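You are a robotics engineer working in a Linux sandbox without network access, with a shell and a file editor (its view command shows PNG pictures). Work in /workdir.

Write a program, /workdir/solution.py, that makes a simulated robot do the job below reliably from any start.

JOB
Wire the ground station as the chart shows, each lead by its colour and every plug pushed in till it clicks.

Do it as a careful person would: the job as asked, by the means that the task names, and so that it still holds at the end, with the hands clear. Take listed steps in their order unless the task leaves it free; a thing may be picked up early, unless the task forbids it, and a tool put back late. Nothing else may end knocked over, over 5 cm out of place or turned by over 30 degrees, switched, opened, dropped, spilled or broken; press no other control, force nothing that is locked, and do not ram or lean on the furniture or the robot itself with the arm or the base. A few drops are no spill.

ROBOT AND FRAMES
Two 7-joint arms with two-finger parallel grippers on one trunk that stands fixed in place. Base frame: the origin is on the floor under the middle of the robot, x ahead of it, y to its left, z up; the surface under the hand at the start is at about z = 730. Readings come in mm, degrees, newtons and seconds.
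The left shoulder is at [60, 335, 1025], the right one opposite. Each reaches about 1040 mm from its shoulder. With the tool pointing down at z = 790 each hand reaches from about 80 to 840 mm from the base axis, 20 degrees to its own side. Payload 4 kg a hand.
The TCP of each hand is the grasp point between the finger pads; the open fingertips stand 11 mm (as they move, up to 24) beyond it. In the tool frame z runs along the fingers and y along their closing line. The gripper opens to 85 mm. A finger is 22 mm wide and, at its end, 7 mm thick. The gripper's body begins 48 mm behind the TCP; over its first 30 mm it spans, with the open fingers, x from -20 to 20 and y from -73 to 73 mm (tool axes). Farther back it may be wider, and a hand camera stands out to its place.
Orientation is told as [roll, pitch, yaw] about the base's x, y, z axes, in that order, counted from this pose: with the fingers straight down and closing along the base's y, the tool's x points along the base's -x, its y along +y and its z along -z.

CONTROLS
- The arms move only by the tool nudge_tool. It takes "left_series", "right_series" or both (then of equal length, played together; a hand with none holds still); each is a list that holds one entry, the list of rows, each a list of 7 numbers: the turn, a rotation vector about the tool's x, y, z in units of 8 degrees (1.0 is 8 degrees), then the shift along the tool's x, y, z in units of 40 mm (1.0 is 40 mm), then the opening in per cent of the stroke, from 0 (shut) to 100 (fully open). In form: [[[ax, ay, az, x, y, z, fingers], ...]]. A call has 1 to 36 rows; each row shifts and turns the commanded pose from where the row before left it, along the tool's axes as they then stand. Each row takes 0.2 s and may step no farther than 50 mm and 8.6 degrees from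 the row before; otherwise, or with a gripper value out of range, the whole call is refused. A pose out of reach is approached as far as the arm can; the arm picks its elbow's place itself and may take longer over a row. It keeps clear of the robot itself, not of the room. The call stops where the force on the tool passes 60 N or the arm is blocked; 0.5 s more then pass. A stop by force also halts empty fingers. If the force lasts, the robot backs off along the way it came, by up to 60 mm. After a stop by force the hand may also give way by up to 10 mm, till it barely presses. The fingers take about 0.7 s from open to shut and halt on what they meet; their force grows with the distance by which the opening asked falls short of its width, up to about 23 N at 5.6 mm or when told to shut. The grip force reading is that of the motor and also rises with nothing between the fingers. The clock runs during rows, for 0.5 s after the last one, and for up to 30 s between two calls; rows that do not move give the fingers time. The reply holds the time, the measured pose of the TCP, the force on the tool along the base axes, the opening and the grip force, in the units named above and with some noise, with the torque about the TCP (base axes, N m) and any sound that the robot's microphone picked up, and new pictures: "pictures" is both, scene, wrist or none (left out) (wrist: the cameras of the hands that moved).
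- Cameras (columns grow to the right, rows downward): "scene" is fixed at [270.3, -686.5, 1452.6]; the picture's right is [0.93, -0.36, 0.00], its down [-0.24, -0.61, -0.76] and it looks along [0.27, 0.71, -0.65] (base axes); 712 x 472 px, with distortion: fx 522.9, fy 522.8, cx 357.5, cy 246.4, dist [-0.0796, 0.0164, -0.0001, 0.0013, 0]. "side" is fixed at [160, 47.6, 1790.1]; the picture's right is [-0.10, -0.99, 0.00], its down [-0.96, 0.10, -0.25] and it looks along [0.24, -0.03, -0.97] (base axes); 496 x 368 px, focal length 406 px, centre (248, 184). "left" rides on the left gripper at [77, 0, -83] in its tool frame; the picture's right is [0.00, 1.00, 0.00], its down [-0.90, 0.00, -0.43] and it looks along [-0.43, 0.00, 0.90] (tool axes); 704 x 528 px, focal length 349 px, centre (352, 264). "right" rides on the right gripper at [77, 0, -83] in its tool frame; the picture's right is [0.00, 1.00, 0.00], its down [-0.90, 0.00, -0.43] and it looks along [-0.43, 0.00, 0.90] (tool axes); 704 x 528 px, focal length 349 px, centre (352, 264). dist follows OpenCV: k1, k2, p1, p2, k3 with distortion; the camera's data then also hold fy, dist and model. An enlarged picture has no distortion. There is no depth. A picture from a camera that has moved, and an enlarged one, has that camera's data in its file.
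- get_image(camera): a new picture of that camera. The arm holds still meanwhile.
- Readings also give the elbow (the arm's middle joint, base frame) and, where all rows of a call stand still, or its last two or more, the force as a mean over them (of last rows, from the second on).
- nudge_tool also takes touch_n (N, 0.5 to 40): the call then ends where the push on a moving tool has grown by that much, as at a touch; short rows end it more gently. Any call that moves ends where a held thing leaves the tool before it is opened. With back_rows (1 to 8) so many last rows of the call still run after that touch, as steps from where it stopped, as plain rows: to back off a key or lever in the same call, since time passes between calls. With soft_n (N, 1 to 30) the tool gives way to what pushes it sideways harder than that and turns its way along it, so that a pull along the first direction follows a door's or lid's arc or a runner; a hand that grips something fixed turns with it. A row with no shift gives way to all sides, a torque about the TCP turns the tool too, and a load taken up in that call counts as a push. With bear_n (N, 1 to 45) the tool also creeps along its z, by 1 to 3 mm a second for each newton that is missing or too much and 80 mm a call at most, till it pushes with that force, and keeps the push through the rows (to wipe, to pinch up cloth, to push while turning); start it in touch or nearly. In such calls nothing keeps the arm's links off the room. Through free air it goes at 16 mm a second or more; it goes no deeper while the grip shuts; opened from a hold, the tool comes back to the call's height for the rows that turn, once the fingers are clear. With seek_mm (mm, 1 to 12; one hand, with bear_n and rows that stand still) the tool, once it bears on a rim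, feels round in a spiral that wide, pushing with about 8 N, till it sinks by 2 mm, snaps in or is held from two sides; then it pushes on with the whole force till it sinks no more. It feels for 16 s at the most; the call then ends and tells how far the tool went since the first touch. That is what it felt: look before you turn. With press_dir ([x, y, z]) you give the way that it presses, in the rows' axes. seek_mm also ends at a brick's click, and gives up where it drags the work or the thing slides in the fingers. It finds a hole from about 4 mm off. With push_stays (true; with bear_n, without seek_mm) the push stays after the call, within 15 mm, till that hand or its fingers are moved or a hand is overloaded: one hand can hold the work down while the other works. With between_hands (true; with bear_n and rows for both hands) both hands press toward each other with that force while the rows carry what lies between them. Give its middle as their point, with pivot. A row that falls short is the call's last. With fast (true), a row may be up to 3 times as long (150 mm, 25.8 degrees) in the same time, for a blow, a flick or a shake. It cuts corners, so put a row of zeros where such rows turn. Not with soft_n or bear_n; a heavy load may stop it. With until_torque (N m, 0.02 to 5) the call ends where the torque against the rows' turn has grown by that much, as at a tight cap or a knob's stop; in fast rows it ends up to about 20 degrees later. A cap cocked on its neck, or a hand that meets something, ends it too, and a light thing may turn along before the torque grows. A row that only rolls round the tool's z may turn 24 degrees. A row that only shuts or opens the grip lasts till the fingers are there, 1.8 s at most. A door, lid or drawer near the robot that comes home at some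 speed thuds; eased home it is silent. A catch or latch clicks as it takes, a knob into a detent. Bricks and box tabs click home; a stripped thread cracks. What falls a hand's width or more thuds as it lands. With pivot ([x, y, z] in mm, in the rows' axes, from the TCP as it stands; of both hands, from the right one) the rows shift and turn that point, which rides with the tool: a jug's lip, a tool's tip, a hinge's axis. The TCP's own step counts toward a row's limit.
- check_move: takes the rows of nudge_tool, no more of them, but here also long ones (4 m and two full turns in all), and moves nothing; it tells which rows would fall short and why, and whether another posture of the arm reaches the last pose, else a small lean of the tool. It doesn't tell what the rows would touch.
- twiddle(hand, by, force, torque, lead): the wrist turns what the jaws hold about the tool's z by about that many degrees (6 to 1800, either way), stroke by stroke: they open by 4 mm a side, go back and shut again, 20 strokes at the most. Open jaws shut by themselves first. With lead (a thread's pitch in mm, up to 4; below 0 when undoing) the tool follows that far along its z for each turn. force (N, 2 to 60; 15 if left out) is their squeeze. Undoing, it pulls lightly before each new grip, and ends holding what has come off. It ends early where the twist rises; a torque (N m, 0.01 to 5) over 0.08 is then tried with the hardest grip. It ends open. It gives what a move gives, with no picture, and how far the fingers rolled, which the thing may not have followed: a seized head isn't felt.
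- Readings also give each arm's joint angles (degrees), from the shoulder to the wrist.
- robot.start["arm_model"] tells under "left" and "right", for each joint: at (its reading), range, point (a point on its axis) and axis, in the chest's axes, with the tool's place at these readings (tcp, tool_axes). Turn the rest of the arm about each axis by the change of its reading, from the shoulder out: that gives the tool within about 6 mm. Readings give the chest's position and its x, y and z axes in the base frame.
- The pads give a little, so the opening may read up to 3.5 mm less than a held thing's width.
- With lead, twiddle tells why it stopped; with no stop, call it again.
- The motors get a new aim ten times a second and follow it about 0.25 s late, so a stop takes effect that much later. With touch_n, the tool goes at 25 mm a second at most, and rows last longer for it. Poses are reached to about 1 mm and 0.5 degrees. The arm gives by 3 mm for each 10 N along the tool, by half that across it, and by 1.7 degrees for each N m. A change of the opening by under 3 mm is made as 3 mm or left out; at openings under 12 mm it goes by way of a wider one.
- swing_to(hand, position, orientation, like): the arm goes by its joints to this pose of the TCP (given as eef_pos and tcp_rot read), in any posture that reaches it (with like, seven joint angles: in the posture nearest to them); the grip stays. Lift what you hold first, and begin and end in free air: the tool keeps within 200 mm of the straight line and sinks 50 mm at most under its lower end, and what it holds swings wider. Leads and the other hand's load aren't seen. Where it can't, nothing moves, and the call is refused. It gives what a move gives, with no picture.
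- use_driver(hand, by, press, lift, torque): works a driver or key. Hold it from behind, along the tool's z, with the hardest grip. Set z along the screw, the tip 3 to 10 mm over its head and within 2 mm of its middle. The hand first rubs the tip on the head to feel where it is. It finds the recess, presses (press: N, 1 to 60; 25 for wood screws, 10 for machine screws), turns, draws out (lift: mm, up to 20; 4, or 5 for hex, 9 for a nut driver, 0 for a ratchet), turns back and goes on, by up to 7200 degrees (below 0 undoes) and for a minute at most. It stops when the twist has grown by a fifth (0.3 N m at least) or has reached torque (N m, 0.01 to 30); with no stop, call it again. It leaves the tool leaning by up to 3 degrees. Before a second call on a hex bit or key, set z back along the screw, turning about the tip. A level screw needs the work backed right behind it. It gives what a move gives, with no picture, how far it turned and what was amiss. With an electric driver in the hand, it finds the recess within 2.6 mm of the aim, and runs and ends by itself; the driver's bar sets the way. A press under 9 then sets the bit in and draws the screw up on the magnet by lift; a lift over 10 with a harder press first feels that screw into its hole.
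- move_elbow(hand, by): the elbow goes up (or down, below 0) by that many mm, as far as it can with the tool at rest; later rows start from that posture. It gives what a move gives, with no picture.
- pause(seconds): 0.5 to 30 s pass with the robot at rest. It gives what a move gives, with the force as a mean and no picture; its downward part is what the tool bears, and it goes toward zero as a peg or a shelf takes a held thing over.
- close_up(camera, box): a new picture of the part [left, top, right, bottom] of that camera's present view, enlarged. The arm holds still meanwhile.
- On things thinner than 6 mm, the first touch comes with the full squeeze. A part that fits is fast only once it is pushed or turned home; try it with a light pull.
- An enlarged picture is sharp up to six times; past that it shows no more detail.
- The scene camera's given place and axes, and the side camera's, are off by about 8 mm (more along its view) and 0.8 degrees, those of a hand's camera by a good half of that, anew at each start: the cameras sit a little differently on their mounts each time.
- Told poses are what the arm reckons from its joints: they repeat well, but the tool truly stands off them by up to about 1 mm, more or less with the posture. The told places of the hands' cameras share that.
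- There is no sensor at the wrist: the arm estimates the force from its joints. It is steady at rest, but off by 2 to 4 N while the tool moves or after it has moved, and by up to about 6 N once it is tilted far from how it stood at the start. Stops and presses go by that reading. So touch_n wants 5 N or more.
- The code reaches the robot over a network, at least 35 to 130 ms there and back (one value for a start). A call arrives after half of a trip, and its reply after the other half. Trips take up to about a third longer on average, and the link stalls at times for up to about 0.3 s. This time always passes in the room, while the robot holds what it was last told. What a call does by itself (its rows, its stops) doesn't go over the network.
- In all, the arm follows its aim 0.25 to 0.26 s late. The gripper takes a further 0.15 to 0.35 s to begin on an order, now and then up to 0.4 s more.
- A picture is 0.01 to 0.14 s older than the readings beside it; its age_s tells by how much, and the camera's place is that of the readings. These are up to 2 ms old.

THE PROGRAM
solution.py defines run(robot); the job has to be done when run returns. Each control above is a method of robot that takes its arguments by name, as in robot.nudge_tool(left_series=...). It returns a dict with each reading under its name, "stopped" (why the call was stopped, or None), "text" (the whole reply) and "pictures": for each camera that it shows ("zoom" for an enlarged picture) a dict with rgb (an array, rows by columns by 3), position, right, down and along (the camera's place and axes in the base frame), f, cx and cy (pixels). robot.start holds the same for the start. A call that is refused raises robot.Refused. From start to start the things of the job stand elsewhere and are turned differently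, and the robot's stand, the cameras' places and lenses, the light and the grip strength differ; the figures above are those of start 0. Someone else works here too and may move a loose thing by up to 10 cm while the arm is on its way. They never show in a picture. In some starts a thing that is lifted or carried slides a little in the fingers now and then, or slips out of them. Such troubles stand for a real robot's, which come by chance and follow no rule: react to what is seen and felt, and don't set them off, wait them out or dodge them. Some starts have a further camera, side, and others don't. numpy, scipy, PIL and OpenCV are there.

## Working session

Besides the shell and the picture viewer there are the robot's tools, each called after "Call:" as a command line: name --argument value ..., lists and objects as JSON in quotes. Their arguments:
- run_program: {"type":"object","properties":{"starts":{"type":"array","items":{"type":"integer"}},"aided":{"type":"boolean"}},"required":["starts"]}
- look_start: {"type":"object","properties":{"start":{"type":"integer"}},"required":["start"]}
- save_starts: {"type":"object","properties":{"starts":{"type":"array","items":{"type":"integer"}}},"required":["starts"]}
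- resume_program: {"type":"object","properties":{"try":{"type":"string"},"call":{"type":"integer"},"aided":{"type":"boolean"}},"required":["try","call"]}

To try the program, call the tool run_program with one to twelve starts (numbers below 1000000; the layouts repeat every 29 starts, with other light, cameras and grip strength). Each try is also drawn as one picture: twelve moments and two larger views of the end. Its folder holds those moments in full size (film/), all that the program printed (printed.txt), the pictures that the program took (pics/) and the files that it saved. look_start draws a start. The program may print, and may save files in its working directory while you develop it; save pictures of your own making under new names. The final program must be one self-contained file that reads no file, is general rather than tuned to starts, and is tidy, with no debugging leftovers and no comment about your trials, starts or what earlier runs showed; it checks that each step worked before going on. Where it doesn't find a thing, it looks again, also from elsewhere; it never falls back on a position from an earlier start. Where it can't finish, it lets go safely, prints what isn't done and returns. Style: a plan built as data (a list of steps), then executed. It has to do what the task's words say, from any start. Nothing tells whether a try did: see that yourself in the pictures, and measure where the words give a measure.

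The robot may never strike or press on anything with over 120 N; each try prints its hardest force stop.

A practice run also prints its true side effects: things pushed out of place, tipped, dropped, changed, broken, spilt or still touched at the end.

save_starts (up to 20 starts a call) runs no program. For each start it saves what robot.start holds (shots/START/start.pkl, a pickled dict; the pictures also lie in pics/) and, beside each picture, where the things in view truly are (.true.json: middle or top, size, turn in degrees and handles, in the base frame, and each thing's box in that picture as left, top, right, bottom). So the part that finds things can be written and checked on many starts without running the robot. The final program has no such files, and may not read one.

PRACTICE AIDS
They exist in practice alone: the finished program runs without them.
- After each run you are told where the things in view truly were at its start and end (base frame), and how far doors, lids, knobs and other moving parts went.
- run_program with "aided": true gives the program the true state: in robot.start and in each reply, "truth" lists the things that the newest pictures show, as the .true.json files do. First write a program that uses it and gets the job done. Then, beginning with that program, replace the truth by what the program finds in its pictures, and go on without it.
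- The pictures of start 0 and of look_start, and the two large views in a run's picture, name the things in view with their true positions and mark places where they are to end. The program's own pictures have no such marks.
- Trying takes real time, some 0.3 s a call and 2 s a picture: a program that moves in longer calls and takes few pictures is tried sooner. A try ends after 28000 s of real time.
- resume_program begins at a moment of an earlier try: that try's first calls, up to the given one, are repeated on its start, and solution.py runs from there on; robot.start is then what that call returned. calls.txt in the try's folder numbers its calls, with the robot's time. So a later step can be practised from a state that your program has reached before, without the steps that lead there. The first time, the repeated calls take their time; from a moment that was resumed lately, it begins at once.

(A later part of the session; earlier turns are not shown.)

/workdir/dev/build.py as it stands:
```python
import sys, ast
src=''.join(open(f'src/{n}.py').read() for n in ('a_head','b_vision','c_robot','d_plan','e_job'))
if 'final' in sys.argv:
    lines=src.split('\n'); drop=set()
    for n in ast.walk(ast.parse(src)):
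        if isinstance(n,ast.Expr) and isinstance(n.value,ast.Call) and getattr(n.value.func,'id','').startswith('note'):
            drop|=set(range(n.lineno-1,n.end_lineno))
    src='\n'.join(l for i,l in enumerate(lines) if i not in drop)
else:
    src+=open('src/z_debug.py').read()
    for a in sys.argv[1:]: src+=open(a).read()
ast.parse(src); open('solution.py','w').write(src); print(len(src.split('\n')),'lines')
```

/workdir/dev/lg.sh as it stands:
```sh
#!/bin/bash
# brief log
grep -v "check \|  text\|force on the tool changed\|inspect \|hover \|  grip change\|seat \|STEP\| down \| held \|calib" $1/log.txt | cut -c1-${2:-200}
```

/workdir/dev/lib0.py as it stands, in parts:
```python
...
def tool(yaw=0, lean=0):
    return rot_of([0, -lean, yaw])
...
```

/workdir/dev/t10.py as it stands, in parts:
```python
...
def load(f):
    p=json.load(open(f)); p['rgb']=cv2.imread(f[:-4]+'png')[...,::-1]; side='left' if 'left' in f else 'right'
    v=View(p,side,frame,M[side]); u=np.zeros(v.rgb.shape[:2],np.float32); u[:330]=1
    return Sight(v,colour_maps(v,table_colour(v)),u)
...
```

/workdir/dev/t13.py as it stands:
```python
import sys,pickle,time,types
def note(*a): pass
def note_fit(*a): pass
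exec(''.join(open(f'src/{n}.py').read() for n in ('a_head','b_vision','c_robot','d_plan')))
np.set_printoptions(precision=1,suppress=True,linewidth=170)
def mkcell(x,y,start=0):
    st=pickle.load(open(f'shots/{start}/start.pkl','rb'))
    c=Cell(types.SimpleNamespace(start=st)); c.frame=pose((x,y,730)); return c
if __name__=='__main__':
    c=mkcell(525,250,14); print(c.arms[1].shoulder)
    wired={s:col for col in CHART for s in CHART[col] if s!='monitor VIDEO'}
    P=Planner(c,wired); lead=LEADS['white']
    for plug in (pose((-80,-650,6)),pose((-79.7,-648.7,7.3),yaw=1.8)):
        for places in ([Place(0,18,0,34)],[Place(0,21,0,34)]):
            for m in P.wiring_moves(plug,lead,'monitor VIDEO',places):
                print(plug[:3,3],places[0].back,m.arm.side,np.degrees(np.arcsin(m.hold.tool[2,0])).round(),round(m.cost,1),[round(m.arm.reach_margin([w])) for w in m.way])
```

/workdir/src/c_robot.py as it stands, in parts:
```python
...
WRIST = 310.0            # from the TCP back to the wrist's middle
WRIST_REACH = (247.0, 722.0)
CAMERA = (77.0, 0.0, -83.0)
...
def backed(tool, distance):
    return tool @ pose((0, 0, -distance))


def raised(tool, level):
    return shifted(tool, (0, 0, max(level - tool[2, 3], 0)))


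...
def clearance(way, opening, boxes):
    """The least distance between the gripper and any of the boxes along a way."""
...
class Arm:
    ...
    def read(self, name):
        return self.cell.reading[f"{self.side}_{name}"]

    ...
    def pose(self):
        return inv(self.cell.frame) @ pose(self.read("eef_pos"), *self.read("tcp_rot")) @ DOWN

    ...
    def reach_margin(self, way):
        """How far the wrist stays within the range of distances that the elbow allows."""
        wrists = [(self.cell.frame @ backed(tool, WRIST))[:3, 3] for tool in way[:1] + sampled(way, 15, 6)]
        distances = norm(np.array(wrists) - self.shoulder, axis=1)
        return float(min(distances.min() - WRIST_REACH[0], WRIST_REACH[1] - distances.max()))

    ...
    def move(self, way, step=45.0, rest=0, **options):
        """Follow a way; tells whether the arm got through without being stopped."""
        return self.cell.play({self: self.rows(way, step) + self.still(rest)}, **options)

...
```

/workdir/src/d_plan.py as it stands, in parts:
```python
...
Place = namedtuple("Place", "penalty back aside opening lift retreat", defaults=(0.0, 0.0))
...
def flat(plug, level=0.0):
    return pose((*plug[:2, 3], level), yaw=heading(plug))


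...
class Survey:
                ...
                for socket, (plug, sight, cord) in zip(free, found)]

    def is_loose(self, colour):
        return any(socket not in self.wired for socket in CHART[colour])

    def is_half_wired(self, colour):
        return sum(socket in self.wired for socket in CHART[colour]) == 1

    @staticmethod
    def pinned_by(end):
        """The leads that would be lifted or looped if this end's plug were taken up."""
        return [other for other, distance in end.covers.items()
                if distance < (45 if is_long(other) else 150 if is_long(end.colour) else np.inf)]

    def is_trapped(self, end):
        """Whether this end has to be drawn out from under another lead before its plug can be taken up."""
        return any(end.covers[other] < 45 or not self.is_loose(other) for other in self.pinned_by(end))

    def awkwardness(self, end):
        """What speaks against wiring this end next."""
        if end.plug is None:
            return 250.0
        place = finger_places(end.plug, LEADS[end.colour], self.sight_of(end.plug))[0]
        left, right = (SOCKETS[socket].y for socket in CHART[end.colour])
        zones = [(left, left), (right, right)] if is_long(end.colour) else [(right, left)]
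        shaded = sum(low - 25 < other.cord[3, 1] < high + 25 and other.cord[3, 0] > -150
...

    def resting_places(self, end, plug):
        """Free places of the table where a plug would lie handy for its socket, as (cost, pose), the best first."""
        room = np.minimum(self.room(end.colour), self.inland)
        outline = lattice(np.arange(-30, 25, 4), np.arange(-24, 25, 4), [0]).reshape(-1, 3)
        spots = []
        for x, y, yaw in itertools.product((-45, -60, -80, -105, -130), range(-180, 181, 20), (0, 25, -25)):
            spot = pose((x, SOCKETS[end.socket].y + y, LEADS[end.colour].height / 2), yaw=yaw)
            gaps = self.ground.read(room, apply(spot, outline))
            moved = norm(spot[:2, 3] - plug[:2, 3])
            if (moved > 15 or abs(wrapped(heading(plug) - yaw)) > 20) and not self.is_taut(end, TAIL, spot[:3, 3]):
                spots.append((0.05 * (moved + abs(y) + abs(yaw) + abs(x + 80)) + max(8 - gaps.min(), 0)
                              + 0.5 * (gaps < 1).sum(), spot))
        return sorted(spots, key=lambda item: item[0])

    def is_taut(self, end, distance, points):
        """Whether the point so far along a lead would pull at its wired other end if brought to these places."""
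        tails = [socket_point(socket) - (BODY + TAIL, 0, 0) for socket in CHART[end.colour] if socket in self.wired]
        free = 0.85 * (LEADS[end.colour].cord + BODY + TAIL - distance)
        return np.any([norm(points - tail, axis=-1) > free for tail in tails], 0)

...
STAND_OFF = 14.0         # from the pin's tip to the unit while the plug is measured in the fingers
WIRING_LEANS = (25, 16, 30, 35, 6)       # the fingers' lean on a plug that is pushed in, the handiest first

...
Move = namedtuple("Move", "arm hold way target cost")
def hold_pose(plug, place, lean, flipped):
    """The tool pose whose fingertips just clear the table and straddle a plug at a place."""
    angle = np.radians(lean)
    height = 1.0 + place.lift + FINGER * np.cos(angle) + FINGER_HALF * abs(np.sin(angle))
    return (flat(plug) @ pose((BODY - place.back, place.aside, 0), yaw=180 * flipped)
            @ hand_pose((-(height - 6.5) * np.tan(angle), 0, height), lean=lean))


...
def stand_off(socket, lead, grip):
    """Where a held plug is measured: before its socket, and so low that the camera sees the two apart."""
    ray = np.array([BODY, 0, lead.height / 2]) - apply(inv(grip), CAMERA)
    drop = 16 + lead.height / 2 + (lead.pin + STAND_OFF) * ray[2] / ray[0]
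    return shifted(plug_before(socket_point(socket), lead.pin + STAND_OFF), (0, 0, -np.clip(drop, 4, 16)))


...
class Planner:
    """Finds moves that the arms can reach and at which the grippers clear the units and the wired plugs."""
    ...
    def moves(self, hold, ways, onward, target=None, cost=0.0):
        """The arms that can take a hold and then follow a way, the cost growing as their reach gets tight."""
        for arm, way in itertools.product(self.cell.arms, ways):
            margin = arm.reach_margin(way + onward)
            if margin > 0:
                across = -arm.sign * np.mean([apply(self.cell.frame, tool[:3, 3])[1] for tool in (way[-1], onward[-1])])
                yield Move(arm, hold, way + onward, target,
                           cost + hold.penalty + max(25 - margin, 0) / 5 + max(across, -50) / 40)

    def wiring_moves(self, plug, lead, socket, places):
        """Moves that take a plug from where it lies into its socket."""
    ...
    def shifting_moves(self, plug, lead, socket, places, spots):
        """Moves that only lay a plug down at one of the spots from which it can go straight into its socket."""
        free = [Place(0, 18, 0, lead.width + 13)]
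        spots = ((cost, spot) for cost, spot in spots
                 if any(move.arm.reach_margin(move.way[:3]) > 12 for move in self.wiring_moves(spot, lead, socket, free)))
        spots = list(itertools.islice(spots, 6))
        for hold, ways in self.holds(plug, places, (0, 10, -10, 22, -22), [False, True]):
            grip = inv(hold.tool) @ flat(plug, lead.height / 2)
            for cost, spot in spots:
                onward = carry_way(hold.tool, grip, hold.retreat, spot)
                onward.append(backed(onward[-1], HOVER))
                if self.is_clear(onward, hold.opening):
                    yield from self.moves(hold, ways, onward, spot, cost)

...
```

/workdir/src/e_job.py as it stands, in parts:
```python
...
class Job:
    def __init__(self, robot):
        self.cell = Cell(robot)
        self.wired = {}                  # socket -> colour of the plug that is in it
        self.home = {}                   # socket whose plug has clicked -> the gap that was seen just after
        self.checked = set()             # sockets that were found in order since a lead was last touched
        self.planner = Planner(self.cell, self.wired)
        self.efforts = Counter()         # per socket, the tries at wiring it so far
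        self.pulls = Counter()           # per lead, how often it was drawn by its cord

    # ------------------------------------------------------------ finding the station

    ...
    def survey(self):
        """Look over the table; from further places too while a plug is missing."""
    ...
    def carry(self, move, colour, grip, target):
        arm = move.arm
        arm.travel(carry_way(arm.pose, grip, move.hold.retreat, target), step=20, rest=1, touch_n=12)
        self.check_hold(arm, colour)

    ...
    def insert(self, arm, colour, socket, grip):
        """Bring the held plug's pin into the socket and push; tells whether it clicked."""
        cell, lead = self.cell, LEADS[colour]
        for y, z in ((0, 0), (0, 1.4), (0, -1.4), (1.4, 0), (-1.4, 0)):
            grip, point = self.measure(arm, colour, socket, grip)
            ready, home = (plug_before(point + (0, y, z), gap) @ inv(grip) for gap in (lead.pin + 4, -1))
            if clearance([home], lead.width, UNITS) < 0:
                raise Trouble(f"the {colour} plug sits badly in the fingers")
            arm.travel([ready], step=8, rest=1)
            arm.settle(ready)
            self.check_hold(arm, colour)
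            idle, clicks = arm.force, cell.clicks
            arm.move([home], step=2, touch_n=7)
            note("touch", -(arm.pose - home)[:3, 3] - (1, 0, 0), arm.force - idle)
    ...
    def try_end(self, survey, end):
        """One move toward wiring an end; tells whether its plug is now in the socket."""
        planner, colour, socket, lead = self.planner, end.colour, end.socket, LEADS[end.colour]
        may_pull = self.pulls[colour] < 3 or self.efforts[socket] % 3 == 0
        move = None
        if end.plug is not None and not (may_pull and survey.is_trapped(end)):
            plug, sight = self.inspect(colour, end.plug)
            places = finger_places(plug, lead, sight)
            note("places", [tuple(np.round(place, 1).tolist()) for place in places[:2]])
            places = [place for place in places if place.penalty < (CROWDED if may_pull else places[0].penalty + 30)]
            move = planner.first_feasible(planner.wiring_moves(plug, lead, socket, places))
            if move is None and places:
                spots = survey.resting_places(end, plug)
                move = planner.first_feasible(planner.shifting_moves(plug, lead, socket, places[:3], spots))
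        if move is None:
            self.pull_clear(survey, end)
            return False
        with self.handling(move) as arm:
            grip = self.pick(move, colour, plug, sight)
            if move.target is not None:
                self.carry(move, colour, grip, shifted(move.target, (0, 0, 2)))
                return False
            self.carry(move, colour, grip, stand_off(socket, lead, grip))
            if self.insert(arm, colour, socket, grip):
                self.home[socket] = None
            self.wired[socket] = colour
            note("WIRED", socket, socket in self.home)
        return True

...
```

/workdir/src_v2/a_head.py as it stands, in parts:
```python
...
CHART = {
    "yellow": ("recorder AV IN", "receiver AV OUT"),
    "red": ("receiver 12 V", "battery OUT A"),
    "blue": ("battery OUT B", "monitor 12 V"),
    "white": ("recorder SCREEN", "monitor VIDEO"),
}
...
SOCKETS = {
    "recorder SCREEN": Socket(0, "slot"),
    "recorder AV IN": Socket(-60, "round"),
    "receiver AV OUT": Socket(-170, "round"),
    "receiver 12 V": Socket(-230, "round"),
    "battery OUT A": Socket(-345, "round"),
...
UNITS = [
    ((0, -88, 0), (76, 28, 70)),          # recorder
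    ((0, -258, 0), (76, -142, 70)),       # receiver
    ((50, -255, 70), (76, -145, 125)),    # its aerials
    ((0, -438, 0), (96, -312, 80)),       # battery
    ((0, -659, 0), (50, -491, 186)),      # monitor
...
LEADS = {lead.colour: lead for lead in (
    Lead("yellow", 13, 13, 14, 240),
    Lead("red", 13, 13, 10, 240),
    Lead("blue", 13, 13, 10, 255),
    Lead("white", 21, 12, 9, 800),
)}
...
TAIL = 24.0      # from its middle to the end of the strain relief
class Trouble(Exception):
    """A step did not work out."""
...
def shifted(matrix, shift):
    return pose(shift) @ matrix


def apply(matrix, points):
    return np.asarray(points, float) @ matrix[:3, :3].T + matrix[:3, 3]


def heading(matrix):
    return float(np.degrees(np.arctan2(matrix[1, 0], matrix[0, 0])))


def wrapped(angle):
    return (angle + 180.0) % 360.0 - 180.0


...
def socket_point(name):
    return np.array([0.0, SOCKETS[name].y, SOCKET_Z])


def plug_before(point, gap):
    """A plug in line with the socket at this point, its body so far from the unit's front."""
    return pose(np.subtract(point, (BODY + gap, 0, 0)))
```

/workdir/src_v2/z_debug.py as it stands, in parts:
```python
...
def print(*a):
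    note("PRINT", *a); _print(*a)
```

```bash
cd /workdir; dev/lg.sh runs/012_start3 170 | tail -60
```

```text
[362   774] places [(0.0, 18.0, 0.0, 34.0, 0.0, 0.0), (1.8, 15.0, 0.0, 34.0, 0.0, 0.0)]
[363   774] move right lean 0.00 yaw 0.00 cost 5.67 open 22 [-7.8 44.3  0. ]
[367   813] pinch at [ 0.4  0.  -1.5]
[370   816] pinched 8.80
[371   819] pulled 8.80 [-8.  44.9  0.9]
[379   829] ends [('w', ' VIDEO', -3, {'b': 369})] -> monitor VIDEO
[381   835] places [(0.0, 18.0, 0.0, 34.0, 0.0, 0.0), (1.8, 15.0, 0.0, 34.0, 0.0, 0.0)]
[382   835] move right lean 0.00 yaw 9.00 cost 5.97 open 22 [  7.8 -44.3   0. ]
[386   873] pinch at [-0.  -0.6 -1. ]
[389   876] pinched 8.80
[390   879] pulled 8.80 [  8.  -43.7  -0.7]
[398   890] ends [('w', ' VIDEO', -3, {'b': 367})] -> monitor VIDEO
[400   896] places [(0.0, 18.0, 0.0, 34.0, 0.0, 0.0), (1.8, 15.0, 0.0, 34.0, 0.0, 0.0)]
[401   896] move right lean 0.00 yaw -3.00 cost 5.62 open 22 [-7.8 44.3  0. ]
[405   934] pinch at [ 0.4 -0.3 -1.2]
[408   937] pinched 8.80
[409   940] pulled 8.80 [-8.3 43.9 -0.2]
[417   949] ends [('w', ' VIDEO', -3, {'r': 479, 'b': 364})] -> monitor VIDEO
[419   954] places [(0.0, 18.0, 0.0, 34.0, 0.0, 0.0), (1.8, 15.0, 0.0, 34.0, 0.0, 0.0)]
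[420   954] move right lean 0.00 yaw 6.00 cost 6.33 open 22 [ -7.8 -44.3   0. ]
[424   992] pinch at [ 0.  -0.8 -1.4]
[427   995] pinched 8.80
[428   998] pulled 8.80 [ -8.1 -44.7  -0.1]
[436  1008] ends [('w', ' VIDEO', -3, {'b': 365})] -> monitor VIDEO
[438  1014] places [(0.0, 18.0, 0.0, 34.0, 0.0, 0.0), (1.8, 15.0, 0.0, 34.0, 0.0, 0.0)]
[439  1014] move right lean 0.00 yaw -9.50 cost 5.74 open 22 [ 7.8 44.3  0. ]
[443  1052] pinch at [ 1.3 -0.8 -1.4]
[446  1056] pinched 3.20
[447  1058] pulled 3.20 [ 7.4 44.5 -0.5]
[455  1069] ends [('w', ' VIDEO', -3, {'r': 475, 'b': 364})] -> monitor VIDEO
[457  1074] places [(0.0, 18.0, 0.0, 34.0, 0.0, 0.0), (1.8, 15.0, 0.0, 34.0, 0.0, 0.0)]
[458  1074] move right lean 0.00 yaw 2.00 cost 6.74 open 22 [ -7.8 -44.3   0. ]
[462  1112] pinch at [ 0.2 -0.8 -1.2]
[465  1116] pinched 3.20
[466  1118] pulled 3.20 [ -8.  -44.4   0. ]
[474  1130] ends [('w', ' VIDEO', -3, {'b': 367})] -> monitor VIDEO
[476  1135] places [(0.0, 18.0, 0.0, 34.0, 0.0, 0.0), (1.8, 15.0, 0.0, 34.0, 0.0, 0.0)]
[478  1167] move right lean 0.00 yaw -12.50 cost 6.04 open 22 [-7.8 44.3  0. ]
[482  1174] pinch at [-0.4  0.1 -1.2]
[485  1178] pinched 8.80
[486  1180] pulled 8.80 [-7.8 45.  -0.1]
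[494  1191] ends [('w', ' VIDEO', -3, {'r': 475, 'b': 364})] -> monitor VIDEO
[496  1196] places [(0.0, 18.0, 0.0, 34.0, 0.0, 0.0), (1.8, 15.0, 0.0, 34.0, 0.0, 0.0)]
[497  1196] move right lean 0.00 yaw -2.50 cost 7.20 open 22 [-7.8 44.3  0. ]
[501  1234] pinch at [-0.  -0.3 -1.3]
[504  1238] pinched 3.20
[505  1240] pulled 3.20 [-8.  44.1 -0.1]
[509  1247] gap recorder SCREEN 0.00 [460.0, 250.0, 770.0]
[510  1247] move left lean -16.00 yaw 0.00 cost 0.75 open 34 None
[516  1257] regrip 21.20
[517  1259] push [1.5 0.8 0.1] [-25.5   0.5   3.8] 21.20
[522  1267] gap recorder SCREEN -0.75 [460.0, 250.0, 770.0]
[524  1269] gap recorder AV IN -1.00 [463.0, 190.0, 770.0]
[526  1270] gap receiver AV OUT -1.25 [463.0, 80.0, 770.0]
[528  1272] gap receiver 12 V -1.50 [461.0, 20.0, 770.0]
[530  1277] gap battery OUT A -1.25 [461.0, -95.0, 770.0]
[532  1278] gap battery OUT B -1.00 [461.0, -155.0, 770.0]
[534  1280] gap monitor 12 V -1.25 [461.0, -290.0, 770.0]
[535  1283] PRINT Not done, no plug is home at: monitor VIDEO
[535  1283] cpu 733.88
```

```bash
cd /workdir; dev/lg.sh runs/012_start14 170 | tail -90
```

```text
[235   406] move right lean 0.00 yaw -20.79 cost 7.83 open 34 [ -80. -650.    6.]
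[243   436] PRINT wire_next_plug: the fingers do not hold the white plug
[249   441] ends [('w', 'SCREEN', 6, {}), ('w', ' VIDEO', 4, {})] -> recorder SCREEN
[251   445] places [(0.0, 18.0, 0.0, 34.0, 0.0, 0.0), (1.8, 15.0, 0.0, 34.0, 0.0, 0.0)]
[253   450] move right lean -25.00 yaw 28.40 cost 6.53 open 34 None
[261   466] PRINT wire_next_plug: the fingers do not hold the white plug
[267   474] ends [('w', 'SCREEN', 6, {}), ('w', ' VIDEO', 4, {})] -> monitor VIDEO
[269   479] places [(0.0, 18.0, 0.0, 34.0, 0.0, 0.0), (1.8, 15.0, 0.0, 34.0, 0.0, 0.0)]
[270   479] move right lean 0.00 yaw -21.46 cost 7.82 open 34 [ -80. -650.    6.]
[278   509] PRINT wire_next_plug: the fingers do not hold the white plug
[284   514] ends [('w', 'SCREEN', 6, {}), ('w', ' VIDEO', 4, {})] -> recorder SCREEN
[286   518] places [(0.0, 18.0, 0.0, 34.0, 0.0, 0.0), (1.8, 15.0, 0.0, 34.0, 0.0, 0.0)]
[288   523] move right lean -25.00 yaw 28.23 cost 6.53 open 34 None
[296   539] PRINT wire_next_plug: the fingers do not hold the white plug
[302   545] ends [('w', 'SCREEN', 6, {}), ('w', ' VIDEO', 4, {})] -> monitor VIDEO
[304   551] places [(0.0, 18.0, 0.0, 34.0, 0.0, 0.0), (1.8, 15.0, 0.0, 34.0, 0.0, 0.0)]
[305   551] move right lean 0.00 yaw -19.65 cost 7.82 open 34 [ -80. -650.    6.]
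[313   580] PRINT wire_next_plug: the fingers do not hold the white plug
[319   586] ends [('w', 'SCREEN', 6, {}), ('w', ' VIDEO', 4, {})] -> recorder SCREEN
[321   590] places [(0.0, 18.0, 0.0, 34.0, 0.0, 0.0), (1.8, 15.0, 0.0, 34.0, 0.0, 0.0)]
[323   596] move right lean -25.00 yaw 28.36 cost 6.53 open 34 None
[331   611] PRINT wire_next_plug: the fingers do not hold the white plug
[337   618] ends [('w', 'SCREEN', 6, {}), ('w', ' VIDEO', 4, {})] -> monitor VIDEO
[339   623] places [(0.0, 18.0, 0.0, 34.0, 0.0, 0.0), (1.8, 15.0, 0.0, 34.0, 0.0, 0.0)]
[340   623] move right lean 0.00 yaw -19.86 cost 7.82 open 34 [ -80. -650.    6.]
[348   653] PRINT wire_next_plug: the fingers do not hold the white plug
[354   659] ends [('w', 'SCREEN', 6, {}), ('w', ' VIDEO', 4, {})] -> recorder SCREEN
[356   664] places [(0.0, 18.0, 0.0, 34.0, 0.0, 0.0), (1.8, 15.0, 0.0, 34.0, 0.0, 0.0)]
[358   669] move right lean -25.00 yaw 27.65 cost 6.54 open 34 None
[366   686] PRINT wire_next_plug: the fingers do not hold the white plug
[372   694] ends [('w', 'SCREEN', 6, {}), ('w', ' VIDEO', 4, {})] -> monitor VIDEO
[374   700] places [(0.0, 18.0, 0.0, 34.0, 0.0, 0.0), (1.8, 15.0, 0.0, 34.0, 0.0, 0.0)]
[375   700] move right lean 0.00 yaw -22.22 cost 7.77 open 34 [ -80. -650.    6.]
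[383   729] PRINT wire_next_plug: the fingers do not hold the white plug
[389   736] ends [('w', 'SCREEN', 6, {}), ('w', ' VIDEO', 4, {})] -> recorder SCREEN
[391   740] places [(0.0, 18.0, 0.0, 34.0, 0.0, 0.0), (1.8, 15.0, 0.0, 34.0, 0.0, 0.0)]
[393   745] move right lean -25.00 yaw 34.25 cost 6.66 open 34 None
[401   762] PRINT wire_next_plug: the fingers do not hold the white plug
[407   770] ends [('w', 'SCREEN', 6, {}), ('w', ' VIDEO', 4, {})] -> monitor VIDEO
[409   775] places [(0.0, 18.0, 0.0, 34.0, 0.0, 0.0), (1.8, 15.0, 0.0, 34.0, 0.0, 0.0)]
[410   775] move right lean 0.00 yaw -20.77 cost 7.82 open 34 [ -80. -650.    6.]
[418   805] PRINT check_socket: the fingers do not hold the white plug
[424   810] ends [('w', 'SCREEN', 6, {}), ('w', ' VIDEO', 4, {})] -> recorder SCREEN
[426   814] places [(0.0, 18.0, 0.0, 34.0, 0.0, 0.0), (1.8, 15.0, 0.0, 34.0, 0.0, 0.0)]
[428   819] move right lean -25.00 yaw 36.60 cost 6.67 open 34 None
[437   848] PRINT check_socket: the fingers do not hold the white plug
[443   855] ends [('w', 'SCREEN', 5, {}), ('w', ' VIDEO', 4, {})] -> monitor VIDEO
[445   860] places [(0.0, 18.0, 0.0, 34.0, 0.0, 0.0), (1.8, 15.0, 0.0, 34.0, 0.0, 0.0)]
[446   860] move right lean 0.00 yaw -24.45 cost 7.75 open 34 [ -80. -650.    6.]
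[460   906] ends [('w', 'SCREEN', 5, {}), ('w', ' VIDEO', 6, {})] -> recorder SCREEN
[462   910] places [(0.0, 18.0, 0.0, 34.0, 0.0, 0.0), (1.8, 15.0, 0.0, 34.0, 0.0, 0.0)]
[463   910] move left lean -25.00 yaw 16.87 cost 0.43 open 34 None
[474   931] touch [ 5.  -0.1 -0.5] [ 1.4 -0.1 -1.6]
[475   933]   reply  snap
[475   933] press 20 [-0.9  0.  -0.9] [-15.2   1.2   1.9]
[476   934] WIRED recorder SCREEN True
[480   941] gap recorder SCREEN -1.00 [510.0, 250.0, 771.0]
[482   942] gap recorder AV IN -1.25 [513.0, 190.0, 770.0]
[484   944] gap receiver AV OUT -1.25 [513.0, 80.0, 770.0]
[486   945] gap receiver 12 V -1.25 [511.0, 20.0, 770.0]
[488   949] gap battery OUT A -1.25 [511.0, -95.0, 770.0]
[490   951] gap battery OUT B -1.25 [511.0, -155.0, 770.0]
[492   952] gap monitor 12 V -1.00 [511.0, -290.0, 770.0]
[498   957] ends [('w', ' VIDEO', -3, {})] -> monitor VIDEO
[500   962] places [(0.0, 18.0, 0.0, 34.0, 0.0, 0.0), (1.8, 15.0, 0.0, 34.0, 0.0, 0.0)]
[501   962] move right lean 0.00 yaw 1.78 cost 2.07 open 34 [ -80. -650.    6.]
[515  1000] ends [('w', ' VIDEO', -3, {})] -> monitor VIDEO
[517  1006] places [(0.0, 18.0, 0.0, 34.0, 0.0, 0.0), (1.8, 15.0, 0.0, 34.0, 0.0, 0.0)]
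[518  1006] move right lean 0.00 yaw 4.24 cost 2.07 open 34 [ -80. -650.    6.]
[532  1043] ends [('w', ' VIDEO', -3, {})] -> monitor VIDEO
[534  1048] places [(0.0, 18.0, 0.0, 34.0, 0.0, 0.0), (1.8, 15.0, 0.0, 34.0, 0.0, 0.0)]
[535  1048] move right lean 0.00 yaw 4.22 cost 2.02 open 34 [ -80. -650.    6.]
[549  1084] ends [('w', ' VIDEO', -3, {})] -> monitor VIDEO
[551  1089] places [(0.0, 18.0, 0.0, 34.0, 0.0, 0.0), (1.8, 15.0, 0.0, 34.0, 0.0, 0.0)]
[552  1089] move right lean 0.00 yaw 4.17 cost 2.10 open 34 [ -80. -650.    6.]
[566  1126] ends [('w', ' VIDEO', -3, {})] -> monitor VIDEO
[568  1131] places [(0.0, 18.0, 0.0, 34.0, 0.0, 0.0), (1.8, 15.0, 0.0, 34.0, 0.0, 0.0)]
[569  1131] move right lean 0.00 yaw 4.47 cost 2.11 open 34 [ -80. -650.    6.]
[583  1168] ends [('w', ' VIDEO', -3, {})] -> monitor VIDEO
[585  1173] places [(0.0, 18.0, 0.0, 34.0, 0.0, 0.0), (1.8, 15.0, 0.0, 34.0, 0.0, 0.0)]
[586  1173] move right lean 0.00 yaw 4.62 cost 2.08 open 34 [ -80. -650.    6.]
[596  1207] gap recorder SCREEN -0.75 [510.0, 250.0, 770.0]
[598  1209] gap recorder AV IN -1.25 [513.0, 190.0, 770.0]
[600  1211] gap receiver AV OUT -1.25 [513.0, 80.0, 770.0]
[602  1213] gap receiver 12 V -1.00 [511.0, 20.0, 770.0]
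[604  1217] gap battery OUT A -1.50 [511.0, -95.0, 770.0]
[606  1219] gap battery OUT B -1.25 [511.0, -155.0, 770.0]
[608  1220] gap monitor 12 V -0.75 [511.0, -290.0, 770.0]
[609  1223] PRINT Not done, no plug is home at: monitor VIDEO
[609  1223] cpu 313.59
```

```bash
cd /workdir; grep -h "frame" runs/012_start3/log.txt runs/012_start28/log.txt runs/012_start14/log.txt; grep -n "VIDEO" -A3 runs/012_start28/log.txt | grep "move" | cut -c1-150; cat > dev/t14.py <<'E'
exec(open('dev/t13.py').read().split("if __name__")[0])
WIRING_LEANS=(25,16,28,30,35,40,45,6)
lead=LEADS['white']
for X,Y in ((475,250),(475,200),(475,300),(525,250)):
    c=mkcell(X,Y,3)
    wired={s:col for col in CHART for s in CHART[col] if s!='monitor VIDEO'}
    P=Planner(c,wired)
    print(X,Y)
    home=plug_before(socket_point('monitor VIDEO'),0)
    for lean in (20,22,25,28,30,35,40,45,50):
        out=[]
        for back in (18,21,24):
            plug=pose((-80,-610,6)); tool=hold_pose(plug,Place(0,back,0,34),lean,False)
            grip=inv(tool)@flat(plug,6)
            t=home@inv(grip); so=stand_off('monitor VIDEO',lead,grip)@inv(grip)
            way=[raised(so,so[2,3]+40),so,t,backed(t,45)]
            out.append(f"b{back}: clr {clearance([t],21,UNITS):5.1f} L {c.arms[0].reach_margin(way):4.0f} R {c.arms[1].reach_margin(way):4.0f}")
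        print(' ',lean,' | '.join(out))
E
python3 dev/t14.py
```

```text
[ 18    23] frame [474.2 248.7 730.2] 0.03
[ 18    15] frame [474.2 250.2 730.1] -0.04
[ 18    14] frame [524.3 249.5 730.3] 0.05
475 250
  20 b18: clr  -9.0 L  -29 R   19 | b21: clr  -8.0 L  -28 R   16 | b24: clr  -9.1 L  -27 R   13
  22 b18: clr  -9.3 L  -25 R    8 | b21: clr  -7.7 L  -24 R    5 | b24: clr  -4.7 L  -23 R    2
  25 b18: clr  -4.0 L  -18 R   -9 | b21: clr  -1.0 L  -17 R  -12 | b24: clr   2.0 L  -16 R  -15
  28 b18: clr   2.7 L  -13 R  -26 | b21: clr   5.0 L  -12 R  -29 | b24: clr   7.3 L  -11 R  -32
  30 b18: clr   3.8 L   -9 R  -37 | b21: clr   5.7 L   -8 R  -40 | b24: clr   8.2 L   -7 R  -43
  35 b18: clr   5.4 L   -1 R  -63 | b21: clr   8.1 L   -0 R  -66 | b24: clr  10.6 L    1 R  -69
  40 b18: clr   8.2 L    6 R  -88 | b21: clr  10.1 L    6 R  -91 | b24: clr  12.3 L    7 R  -94
  45 b18: clr   9.9 L   11 R -116 | b21: clr  12.1 L   11 R -119 | b24: clr  14.5 L   12 R -122
  50 b18: clr  12.2 L   14 R -140 | b21: clr  13.9 L   15 R -143 | b24: clr  15.7 L   16 R -146
475 200
  20 b18: clr  -9.0 L  -75 R   29 | b21: clr  -8.0 L  -74 R   26 | b24: clr  -9.1 L  -73 R   23
  22 b18: clr  -9.3 L  -71 R   18 | b21: clr  -7.7 L  -70 R   15 | b24: clr  -4.7 L  -69 R   12
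  25 b18: clr  -4.0 L  -65 R    1 | b21: clr  -1.0 L  -65 R   -2 | b24: clr   2.0 L  -64 R   -4
  28 b18: clr   2.7 L  -60 R  -15 | b21: clr   5.0 L  -59 R  -18 | b24: clr   7.3 L  -58 R  -20
  30 b18: clr   3.8 L  -57 R  -25 | b21: clr   5.7 L  -56 R  -28 | b24: clr   8.2 L  -55 R  -31
  35 b18: clr   5.4 L  -49 R  -49 | b21: clr   8.1 L  -48 R  -52 | b24: clr  10.6 L  -48 R  -55
  40 b18: clr   8.2 L  -43 R  -72 | b21: clr  10.1 L  -42 R  -75 | b24: clr  12.3 L  -41 R  -78
  45 b18: clr   9.9 L  -38 R  -98 | b21: clr  12.1 L  -37 R -100 | b24: clr  14.5 L  -37 R -103
  50 b18: clr  12.2 L  -35 R -118 | b21: clr  13.9 L  -34 R -120 | b24: clr  15.7 L  -34 R -123
475 300
  20 b18: clr  -9.0 L   17 R   19 | b21: clr  -8.0 L   18 R   16 | b24: clr  -9.1 L   19 R   13
  22 b18: clr  -9.3 L   21 R    7 | b21: clr  -7.7 L   23 R    4 | b24: clr  -4.7 L   24 R    1
  25 b18: clr  -4.0 L   28 R  -10 | b21: clr  -1.0 L   29 R  -13 | b24: clr   2.0 L   30 R  -16
  28 b18: clr   2.7 L   34 R  -27 | b21: clr   5.0 L   35 R  -30 | b24: clr   7.3 L   36 R  -33
  30 b18: clr   3.8 L   38 R  -38 | b21: clr   5.7 L   39 R  -41 | b24: clr   8.2 L   40 R  -44
  35 b18: clr   5.4 L   47 R  -64 | b21: clr   8.1 L   48 R  -67 | b24: clr  10.6 L   49 R  -70
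  40 b18: clr   8.2 L   54 R  -89 | b21: clr  10.1 L   55 R  -92 | b24: clr  12.3 L   56 R  -94
  45 b18: clr   9.9 L   59 R -117 | b21: clr  12.1 L   60 R -120 | b24: clr  14.5 L   61 R -123
  50 b18: clr  12.2 L   63 R -141 | b21: clr  13.9 L   64 R -144 | b24: clr  15.7 L   65 R -147
525 250
  20 b18: clr  -9.0 L  -49 R   68 | b21: clr  -8.0 L  -48 R   65 | b24: clr  -9.1 L  -47 R   62
  22 b18: clr  -9.3 L  -44 R   57 | b21: clr  -7.7 L  -43 R   54 | b24: clr  -4.7 L  -42 R   51
  25 b18: clr  -4.0 L  -37 R   40 | b21: clr  -1.0 L  -36 R   37 | b24: clr   2.0 L  -35 R   34
  28 b18: clr   2.7 L  -31 R   23 | b21: clr   5.0 L  -29 R   20 | b24: clr   7.3 L  -28 R   17
  30 b18: clr   3.8 L  -26 R   12 | b21: clr   5.7 L  -25 R    9 | b24: clr   8.2 L  -24 R    6
  35 b18: clr   5.4 L  -17 R  -14 | b21: clr   8.1 L  -16 R  -17 | b24: clr  10.6 L  -15 R  -19
  40 b18: clr   8.2 L   -9 R  -40 | b21: clr  10.1 L   -8 R  -43 | b24: clr  12.3 L   -7 R  -46
  45 b18: clr   9.9 L   -2 R  -67 | b21: clr  12.1 L   -1 R  -70 | b24: clr  14.5 L   -0 R  -73
  50 b18: clr  12.2 L    3 R  -91 | b21: clr  13.9 L    4 R  -94 | b24: clr  15.7 L    5 R  -97
```

```bash
cd /workdir; python3 - <<'E'
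import json,glob,pickle
for s in range(29):
    f=sorted(glob.glob(f'shots/{s}/**/*scene*.true.json',recursive=True))
    t=json.load(open(f[0]))
    T=t if isinstance(t,list) else t.get('things',t)
    st=pickle.load(open(f'shots/{s}/start.pkl','rb'))
    r=[x for x in T if 'recorder' in x['name']][:1]
    print(s,[(x['name'],x.get('centre') or x.get('top')) for x in r],st['chest position'])
E
```

```text
0 [] [-0.1, -0.2, 1024.6]
1 [] [-0.1, 0.1, 1024.9]
2 [] [-0.0, -0.1, 1024.6]
3 [] [-0.0, 0.1, 1024.7]
4 [] [-0.1, -0.1, 1024.7]
5 [] [-0.0, 0.2, 1024.8]
6 [] [0.1, -0.0, 1024.7]
7 [] [0.2, 0.1, 1024.8]
8 [] [-0.1, 0.0, 1024.7]
9 [] [0.1, -0.0, 1024.8]
10 [] [-0.0, -0.0, 1024.7]
11 [] [-0.1, -0.1, 1024.9]
12 [] [0.1, 0.1, 1024.8]
13 [] [0.0, -0.0, 1024.9]
14 [] [-0.1, 0.0, 1024.7]
15 [] [0.0, -0.2, 1024.8]
16 [] [-0.1, 0.2, 1025.2]
17 [] [-0.1, 0.2, 1025.0]
18 [] [0.0, -0.1, 1024.8]
19 [] [-0.1, -0.1, 1024.8]
20 [] [0.0, 0.1, 1024.9]
21 [] [-0.0, -0.1, 1024.8]
22 [] [0.0, 0.0, 1024.8]
23 [] [-0.1, -0.1, 1024.9]
24 [] [0.1, -0.1, 1024.7]
25 [] [0.0, -0.1, 1024.9]
26 [] [0.0, -0.1, 1024.6]
27 [] [-0.0, -0.0, 1024.7]
28 [] [-0.0, -0.0, 1024.8]
```

```bash
cd /workdir; python3 - <<'E'
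import json,glob,pickle
f=sorted(glob.glob(f'shots/3/**/*scene*.true.json',recursive=True))
print(open(f[0]).read()[:1500])
E
grep -h "frame" runs/*/log.txt | awk '{print $4,$5,$6}' | sort | uniq | head -0; for d in runs/*; do [ -f $d/log.txt ] && echo "${d##*start} $(grep -h ' frame' $d/log.txt | head -1| sed 's/.*frame//')"; done | sort -n | awk '!s[$1]++'
```

```text
{"time_s": 0.0, "things": [{"name": "yellow lead", "centre": [343.0, 146.0, 733.0], "corners": [[302.0, 134.0, 732.0], [360.0, 75.0, 736.0], [415.0, 153.0, 736.0], [339.0, 188.0, 732.0]], "top_z": 736.0, "box": [389, 336, 467, 398]}, {"name": "yellow plug", "centre": [435.0, 139.0, 736.0], "size": [13.0, 13.0, 52.0], "yaw": -125.0, "tilt": 90, "foot_top_z": [730.0, 743.0], "box": [369, 343, 391, 365]}, {"name": "yellow plug", "centre": [380.0, 61.0, 736.0], "size": [13.0, 13.0, 52.0], "yaw": -125.0, "tilt": 90, "foot_top_z": [730.0, 743.0], "box": [415, 318, 437, 338]}, {"name": "red lead", "centre": [320.0, -106.0, 733.0], "corners": [[282.0, -86.0, 732.0], [312.0, -148.0, 732.0], [391.0, -122.0, 736.0], [346.0, -38.0, 736.0]], "top_z": 736.0, "box": [444, 257, 502, 294]}, {"name": "red plug", "centre": [365.0, -28.0, 736.0], "size": [13.0, 13.0, 48.0], "yaw": -62.0, "tilt": 90, "foot_top_z": [730.0, 743.0], "box": [433, 289, 460, 300]}, {"name": "red plug", "centre": [410.0, -111.0, 736.0], "size": [13.0, 13.0, 48.0], "yaw": -62.0, "tilt": 90, "foot_top_z": [730.0, 743.0], "box": [419, 255, 444, 265]}, {"name": "blue lead", "centre": [241.0, -247.0, 734.0], "corners": [[209.0, -215.0, 735.0], [222.0, -288.0, 732.0], [306.0, -288.0, 736.0], [288.0, -186.0, 738.0]], "top_z": 738.0, "box": [502, 218, 553, 254]}, {"name": "blue plug", "centre": [309.0, -182.0, 737.0], "size": [13.0, 13.0, 48.0], "yaw": -79.0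, "tilt": 88, "foot_top_z": [730.0, 744.0], "box": [480, 244, 505, 253]
0  [524.2 249.  730.8] 0.01
3  [474.2 248.7 730.2] 0.03
6  [624.9 401.  730. ] -0.13
7  [626.6 250.  730.1] -0.16
8  [573.5 352.  730.4] 0.06
10  [574.7 249.8 730.2] -0.03
11  [575.1 300.7 730.3] -0.02
12  [624.8 251.6 730.1] -0.04
14  [524.3 249.5 730.3] 0.05
15  [625.4 351.8 731.8] 0.17
16  [623.8 350.7 730.5] 0.02
19  [623.9 250.8 730.6] 0.23
20  [674.7 199.6 730.6] 0.12
21  [572.9 300.5 730.1] 0.27
22  [474.5 300.6 730.6] 0.08
23  [675.4 350.5 730.8] 0.06
25  [625.6 352.  730.8] -0.02
26  [473.9 350.3 730.9] -0.03
28  [474.2 250.2 730.1] -0.04
```

```bash
cd /workdir; python3 - <<'E'
import json,glob,pickle
for s in range(29):
    out=None
    for f in sorted(glob.glob(f'shots/{s}/**/*.true.json',recursive=True)):
        T=json.load(open(f))['things']
        r=[x for x in T if 'lead' not in x['name'] and 'plug' not in x['name']]
        if s==0 and 'scene' in f: print([x['name'] for x in r])
        for x in r:
            if 'monitor' in x['name'] or 'VIDEO' in x['name']: out=(x['name'],x['centre']); break
    print(s,out)
E
```

```text
['wiring chart']
0 None
1 None
2 None
3 None
4 None
5 None
6 None
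7 None
8 None
9 None
10 None
11 None
12 None
13 None
14 None
15 None
16 None
17 None
18 None
19 None
20 None
21 None
22 None
23 None
24 None
25 None
26 None
27 None
28 None
```

```bash
cd /workdir; python3 - <<'E'
import json,glob,pickle
for s in range(29):
    out=None
    for f in sorted(glob.glob(f'shots/{s}/**/*.true.json',recursive=True)):
        T=json.load(open(f))['things']
        r=[x for x in T if 'chart' in x['name']]
        if r: out=r[0]['centre'],r[0].get('yaw')
    print(s,out)
E
```

```text
0 ([810.0, 24.0, 863.0], -88.0)
1 None
2 ([832.0, 141.0, 863.0], -91.0)
3 None
4 ([809.0, 12.0, 863.0], -96.0)
5 ([822.0, 235.0, 863.0], -90.0)
6 None
7 None
8 ([794.0, 214.0, 863.0], -92.0)
9 ([763.0, 19.0, 863.0], -93.0)
10 ([821.0, 65.0, 863.0], -88.0)
11 None
12 None
13 None
14 ([793.0, -85.0, 863.0], -103.0)
15 None
16 None
17 None
18 None
19 None
20 None
21 None
22 ([732.0, 49.0, 863.0], -73.0)
23 None
24 None
25 None
26 ([748.0, 86.0, 863.0], -105.0)
27 ([691.0, 227.0, 863.0], -87.0)
28 ([746.0, 64.0, 863.0], -92.0)
```

```bash
cd /workdir; python3 - <<'E'
import re
def sub(f,a,b,n=1):
    s=open(f).read(); assert s.count(a)>=1,(f,a); s=s.replace(a,b) if n==0 else s.replace(a,b,n); open(f,'w').write(s)
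sub('src/c_robot.py','WRIST_REACH = (247.0, 722.0)','WRIST_REACH = (244.0, 730.0)')
sub('src/d_plan.py','WIRING_LEANS = (25, 16, 30, 35, 6)       #','WIRING_LEANS = (25, 16, 30, 35, 28, 6, 40)       #')
sub('src/d_plan.py','np.clip(drop, 4, 16)','np.clip(drop, 4, 19)')
sub('src/d_plan.py','''                yield Move(arm, hold, way + onward, target,
                           cost + hold.penalty + max(25 - margin, 0) / 5 + max(across, -50) / 40)''',
'''                strain = max(30 - margin, 0) / 5 + max(7 - margin, 0)
                yield Move(arm, hold, way + onward, target, cost + hold.penalty + strain + max(across, -50) / 40)''')
sub('src/d_plan.py','reach_margin(move.way[:3]) > 12','reach_margin(move.way[:3]) > 15')
sub('src/d_plan.py','''        for x, y, yaw in itertools.product((-45, -60, -80, -105, -130), range(-180, 181, 20), (0, 25, -25)):
            spot = pose((x, SOCKETS[end.socket].y + y, LEADS[end.colour].height / 2), yaw=yaw)
            gaps = self.ground.read(room, apply(spot, outline))
            moved = norm(spot[:2, 3] - plug[:2, 3])
            if (moved > 15 or abs(wrapped(heading(plug) - yaw)) > 20) and not self.is_taut(end, TAIL, spot[:3, 3]):
                spots.append((0.05 * (moved + abs(y) + abs(yaw) + abs(x + 80)) + max(8 - gaps.min(), 0)
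                              + 0.5 * (gaps < 1).sum(), spot))
''','''        for x, y in itertools.product((-45, -60, -80, -105, -130), range(-180, 181, 15)):
            spot = pose((x, SOCKETS[end.socket].y + y, LEADS[end.colour].height / 2))
            gaps = self.ground.read(room, apply(spot, outline))
            moved = norm(spot[:2, 3] - plug[:2, 3])
            if (moved > 20 or abs(heading(plug)) > 45) and not self.is_taut(end, TAIL, spot[:3, 3]):
                spots.append((0.05 * (moved + abs(y) + abs(x + 80)) + max(8 - gaps.min(), 0)
                              + 0.5 * (gaps < 1).sum(), spot))
''')
sub('src/e_job.py','''        self.pulls = Counter()           # per lead, how often it was drawn by its cord
''','''        self.pulls = Counter()           # per lead, how often it was drawn by its cord
        self.spots = set()               # the places where a plug has been laid down before
''')
sub('src/e_job.py','''    @staticmethod
    def holds(arm, colour):
        return abs(arm.read("gripper_width") - LEADS[colour].width) <= 2

    def check_hold(self, arm, colour):
        if not self.holds(arm, colour):
            raise Trouble(f"the fingers do not hold the {colour} plug")
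''','''    @staticmethod
    def holds(arm, colour):
        """Whether the fingers stand as far apart as a plug's body is thick, whichever way it is rolled."""
        lead = LEADS[colour]
        return lead.height - 2 <= arm.read("gripper_width") <= max(np.hypot(lead.width, lead.height) + 0.3, 0)

    def check_hold(self, arm, colour):
        if not self.holds(arm, colour):
            raise Trouble(f"the fingers do not hold the {colour} plug")
''')
E
grep -h " down " runs/012*/log.txt runs/011*/log.txt runs/009*/log.txt | awk '{print $(NF-1)}' | sort -n | uniq -c
```

```text
      1 0.00
      1 2.80
      1 12.00
      1 12.50
      4 12.70
     33 12.80
      8 12.90
     22 13.10
     33 13.20
     26 13.30
      4 20.60
      3 20.70
     22 20.80
      2 20.90
      8 21.10
      9 21.20
      4 21.30
      1 22.00
      1 22.70
      3 23.20
      4 23.70
     18 24.00
```

```bash
cd /workdir; python3 - <<'E'
def sub(f,a,b,n=1):
    s=open(f).read(); assert s.count(a)>=1,(f,a); s=s.replace(a,b) if n==0 else s.replace(a,b,n); open(f,'w').write(s)
sub('src/e_job.py','''        """Whether the fingers stand as far apart as a plug's body is thick, whichever way it is rolled."""
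        lead = LEADS[colour]
        return lead.height - 2 <= arm.read("gripper_width") <= max(np.hypot(lead.width, lead.height) + 0.3, 0)
''','''        """Whether the fingers stand as far apart as a plug is thick; a flat one may be held across its corners."""
        return LEADS[colour].height - 2 < arm.read("gripper_width") < 1.16 * LEADS[colour].width
''')
sub('src/e_job.py','''        cell, lead = self.cell, LEADS[colour]
        for y, z in ((0, 0), (0, 1.4)''','''        cell, lead = self.cell, LEADS[colour]
        if abs(arm.read("gripper_width") - lead.width) > 0.8:
            raise Trouble(f"the {colour} plug is rolled in the fingers")
        for y, z in ((0, 0), (0, 1.4)''')
sub('src/e_job.py','''                spots = survey.resting_places(end, plug)
''','''                spots = [(cost + 5 * self.spots[tuple(spot[:2, 3])], spot) for cost, spot in survey.resting_places(end, plug)]
''')
sub('src/e_job.py','''        self.spots = set()               # the places where a plug has been laid down before
''','''        self.spots = Counter()           # per place of the table, how often a plug was laid down there
''')
sub('src/e_job.py','''                self.carry(move, colour, grip, shifted(move.target, (0, 0, 2)))
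''','''                self.carry(move, colour, grip, shifted(move.target, (0, 0, 2)))
                self.spots[tuple(move.target[:2, 3])] += 1
''')
sub('src/e_job.py','''                spots = [(cost + 5 * self.spots[tuple(spot[:2, 3])], spot) for cost, spot in survey.resting_places(end, plug)]
''','''                spots = survey.resting_places(end, plug, self.spots)
''')
sub('src/d_plan.py','''    def resting_places(self, end, plug):
        """Free places of the table where a plug would lie handy for its socket, as (cost, pose), the best first."""''',
'''    def resting_places(self, end, plug, uses):
        """Free places of the table where a plug would lie handy for its socket, as (cost, pose), the best first.

        The uses count how often each place has been tried.
        """''')
sub('src/d_plan.py','''                              + 0.5 * (gaps < 1).sum(), spot))''','''                              + 0.5 * (gaps < 1).sum() + 5 * uses[tuple(spot[:2, 3])], spot))''')
E
cat > dev/t15.py <<'E'
exec(open('dev/t13.py').read().split("if __name__")[0])
lead=LEADS['white']
for X,Y in ((474.2,248.7),(524.3,249.5),(474.5,300.6),(474,200),(524,200)):
    c=mkcell(X,Y,3)
    wired={s:col for col in CHART for s in CHART[col] if s!='monitor VIDEO'}
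    P=Planner(c,wired)
    print(X,Y)
    places=[Place(abs(b-18)*.6,b,0,34) for b in (18,15,21,12,24)]
    t=time.time()
    for x in (-45,-80,-130):
        out=[]
        for y in (-520,-565,-610,-655,-700,-745):
            ms=sorted(P.wiring_moves(pose((x,y,6)),lead,'monitor VIDEO',places),key=lambda m:m.cost)
            out.append(f"{ms[0].arm.side[0]}{-np.degrees(np.arcsin(ms[0].hold.tool[2,0])):.0f}:{ms[0].cost:4.0f}/{ms[0].arm.reach_margin(ms[0].way[:3]):3.0f}" if ms else '     -      ')
        print(x,' | '.join(out))
    print(time.time()-t)
E
python3 dev/t15.py
```

```text
474.2 248.7
-45      -       |      -       | l35:  22/ 11 |      -       |      -       |      -      
-80 l35:  21/ 89 | l35:  21/ 46 | l35:  22/ 12 |      -       |      -       |      -      
-130 l35:  21/ 95 | l35:  21/ 52 | l35:  22/  9 |      -       |      -       |      -      
27.114526510238647
524.3 249.5
-45      -       |      -       | l40:  36/  9 | r28:  19/  6 | r30:  11/  8 | r30:  11/ 32
-80 l40:  35/ 90 | l40:  35/ 47 | l40:  36/  4 |      -       |      -       | r30:  12/  8
-130 l40:  35/ 98 | l40:  35/ 55 | l40:  36/ 12 |      -       |      -       |      -      
27.206137895584106
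474.5 300.6
-45      -       |      -       | l30:  15/ 36 | l35:  19/ 18 |      -       |      -      
-80 l30:  14/128 | l30:  15/ 86 | l30:  15/ 44 | l35:  18/ 18 |      -       |      -      
-130 l30:  14/137 | l30:  15/ 95 | l30:  15/ 52 | l35:  19/ 16 |      -       |      -      
27.264384031295776
474 200
-45      -       |      -       |      -       |      -       |      -       |      -      
-80      -       |      -       |      -       |      -       |      -       |      -      
-130      -       |      -       |      -       |      -       |      -       |      -      
28.95853352546692
524 200
-45      -       |      -       | r28:  17/  7 | r30:  10/ 10 | r30:   9/ 35 | r30:   9/ 64
-80      -       |      -       |      -       |      -       | r30:  11/  8 | r30:   9/ 40
-130      -       |      -       |      -       |      -       |      -       | r30:  10/ 10
36.621495485305786
```

```bash
cd /workdir; sed -i 's/WRIST_REACH = (244.0, 730.0)/WRIST_REACH = (244.0, 727.0)/; ' src/c_robot.py; sed -i 's/strain = max(30 - margin, 0) \/ 5 + max(7 - margin, 0)/strain = max(28 - margin, 0) \/ 5 + max(5 - margin, 0)/; s/reach_margin(move.way\[:3\]) > 15/reach_margin(move.way[:3]) > 14/' src/d_plan.py; python3 dev/build.py
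```

```text
1598 lines
```

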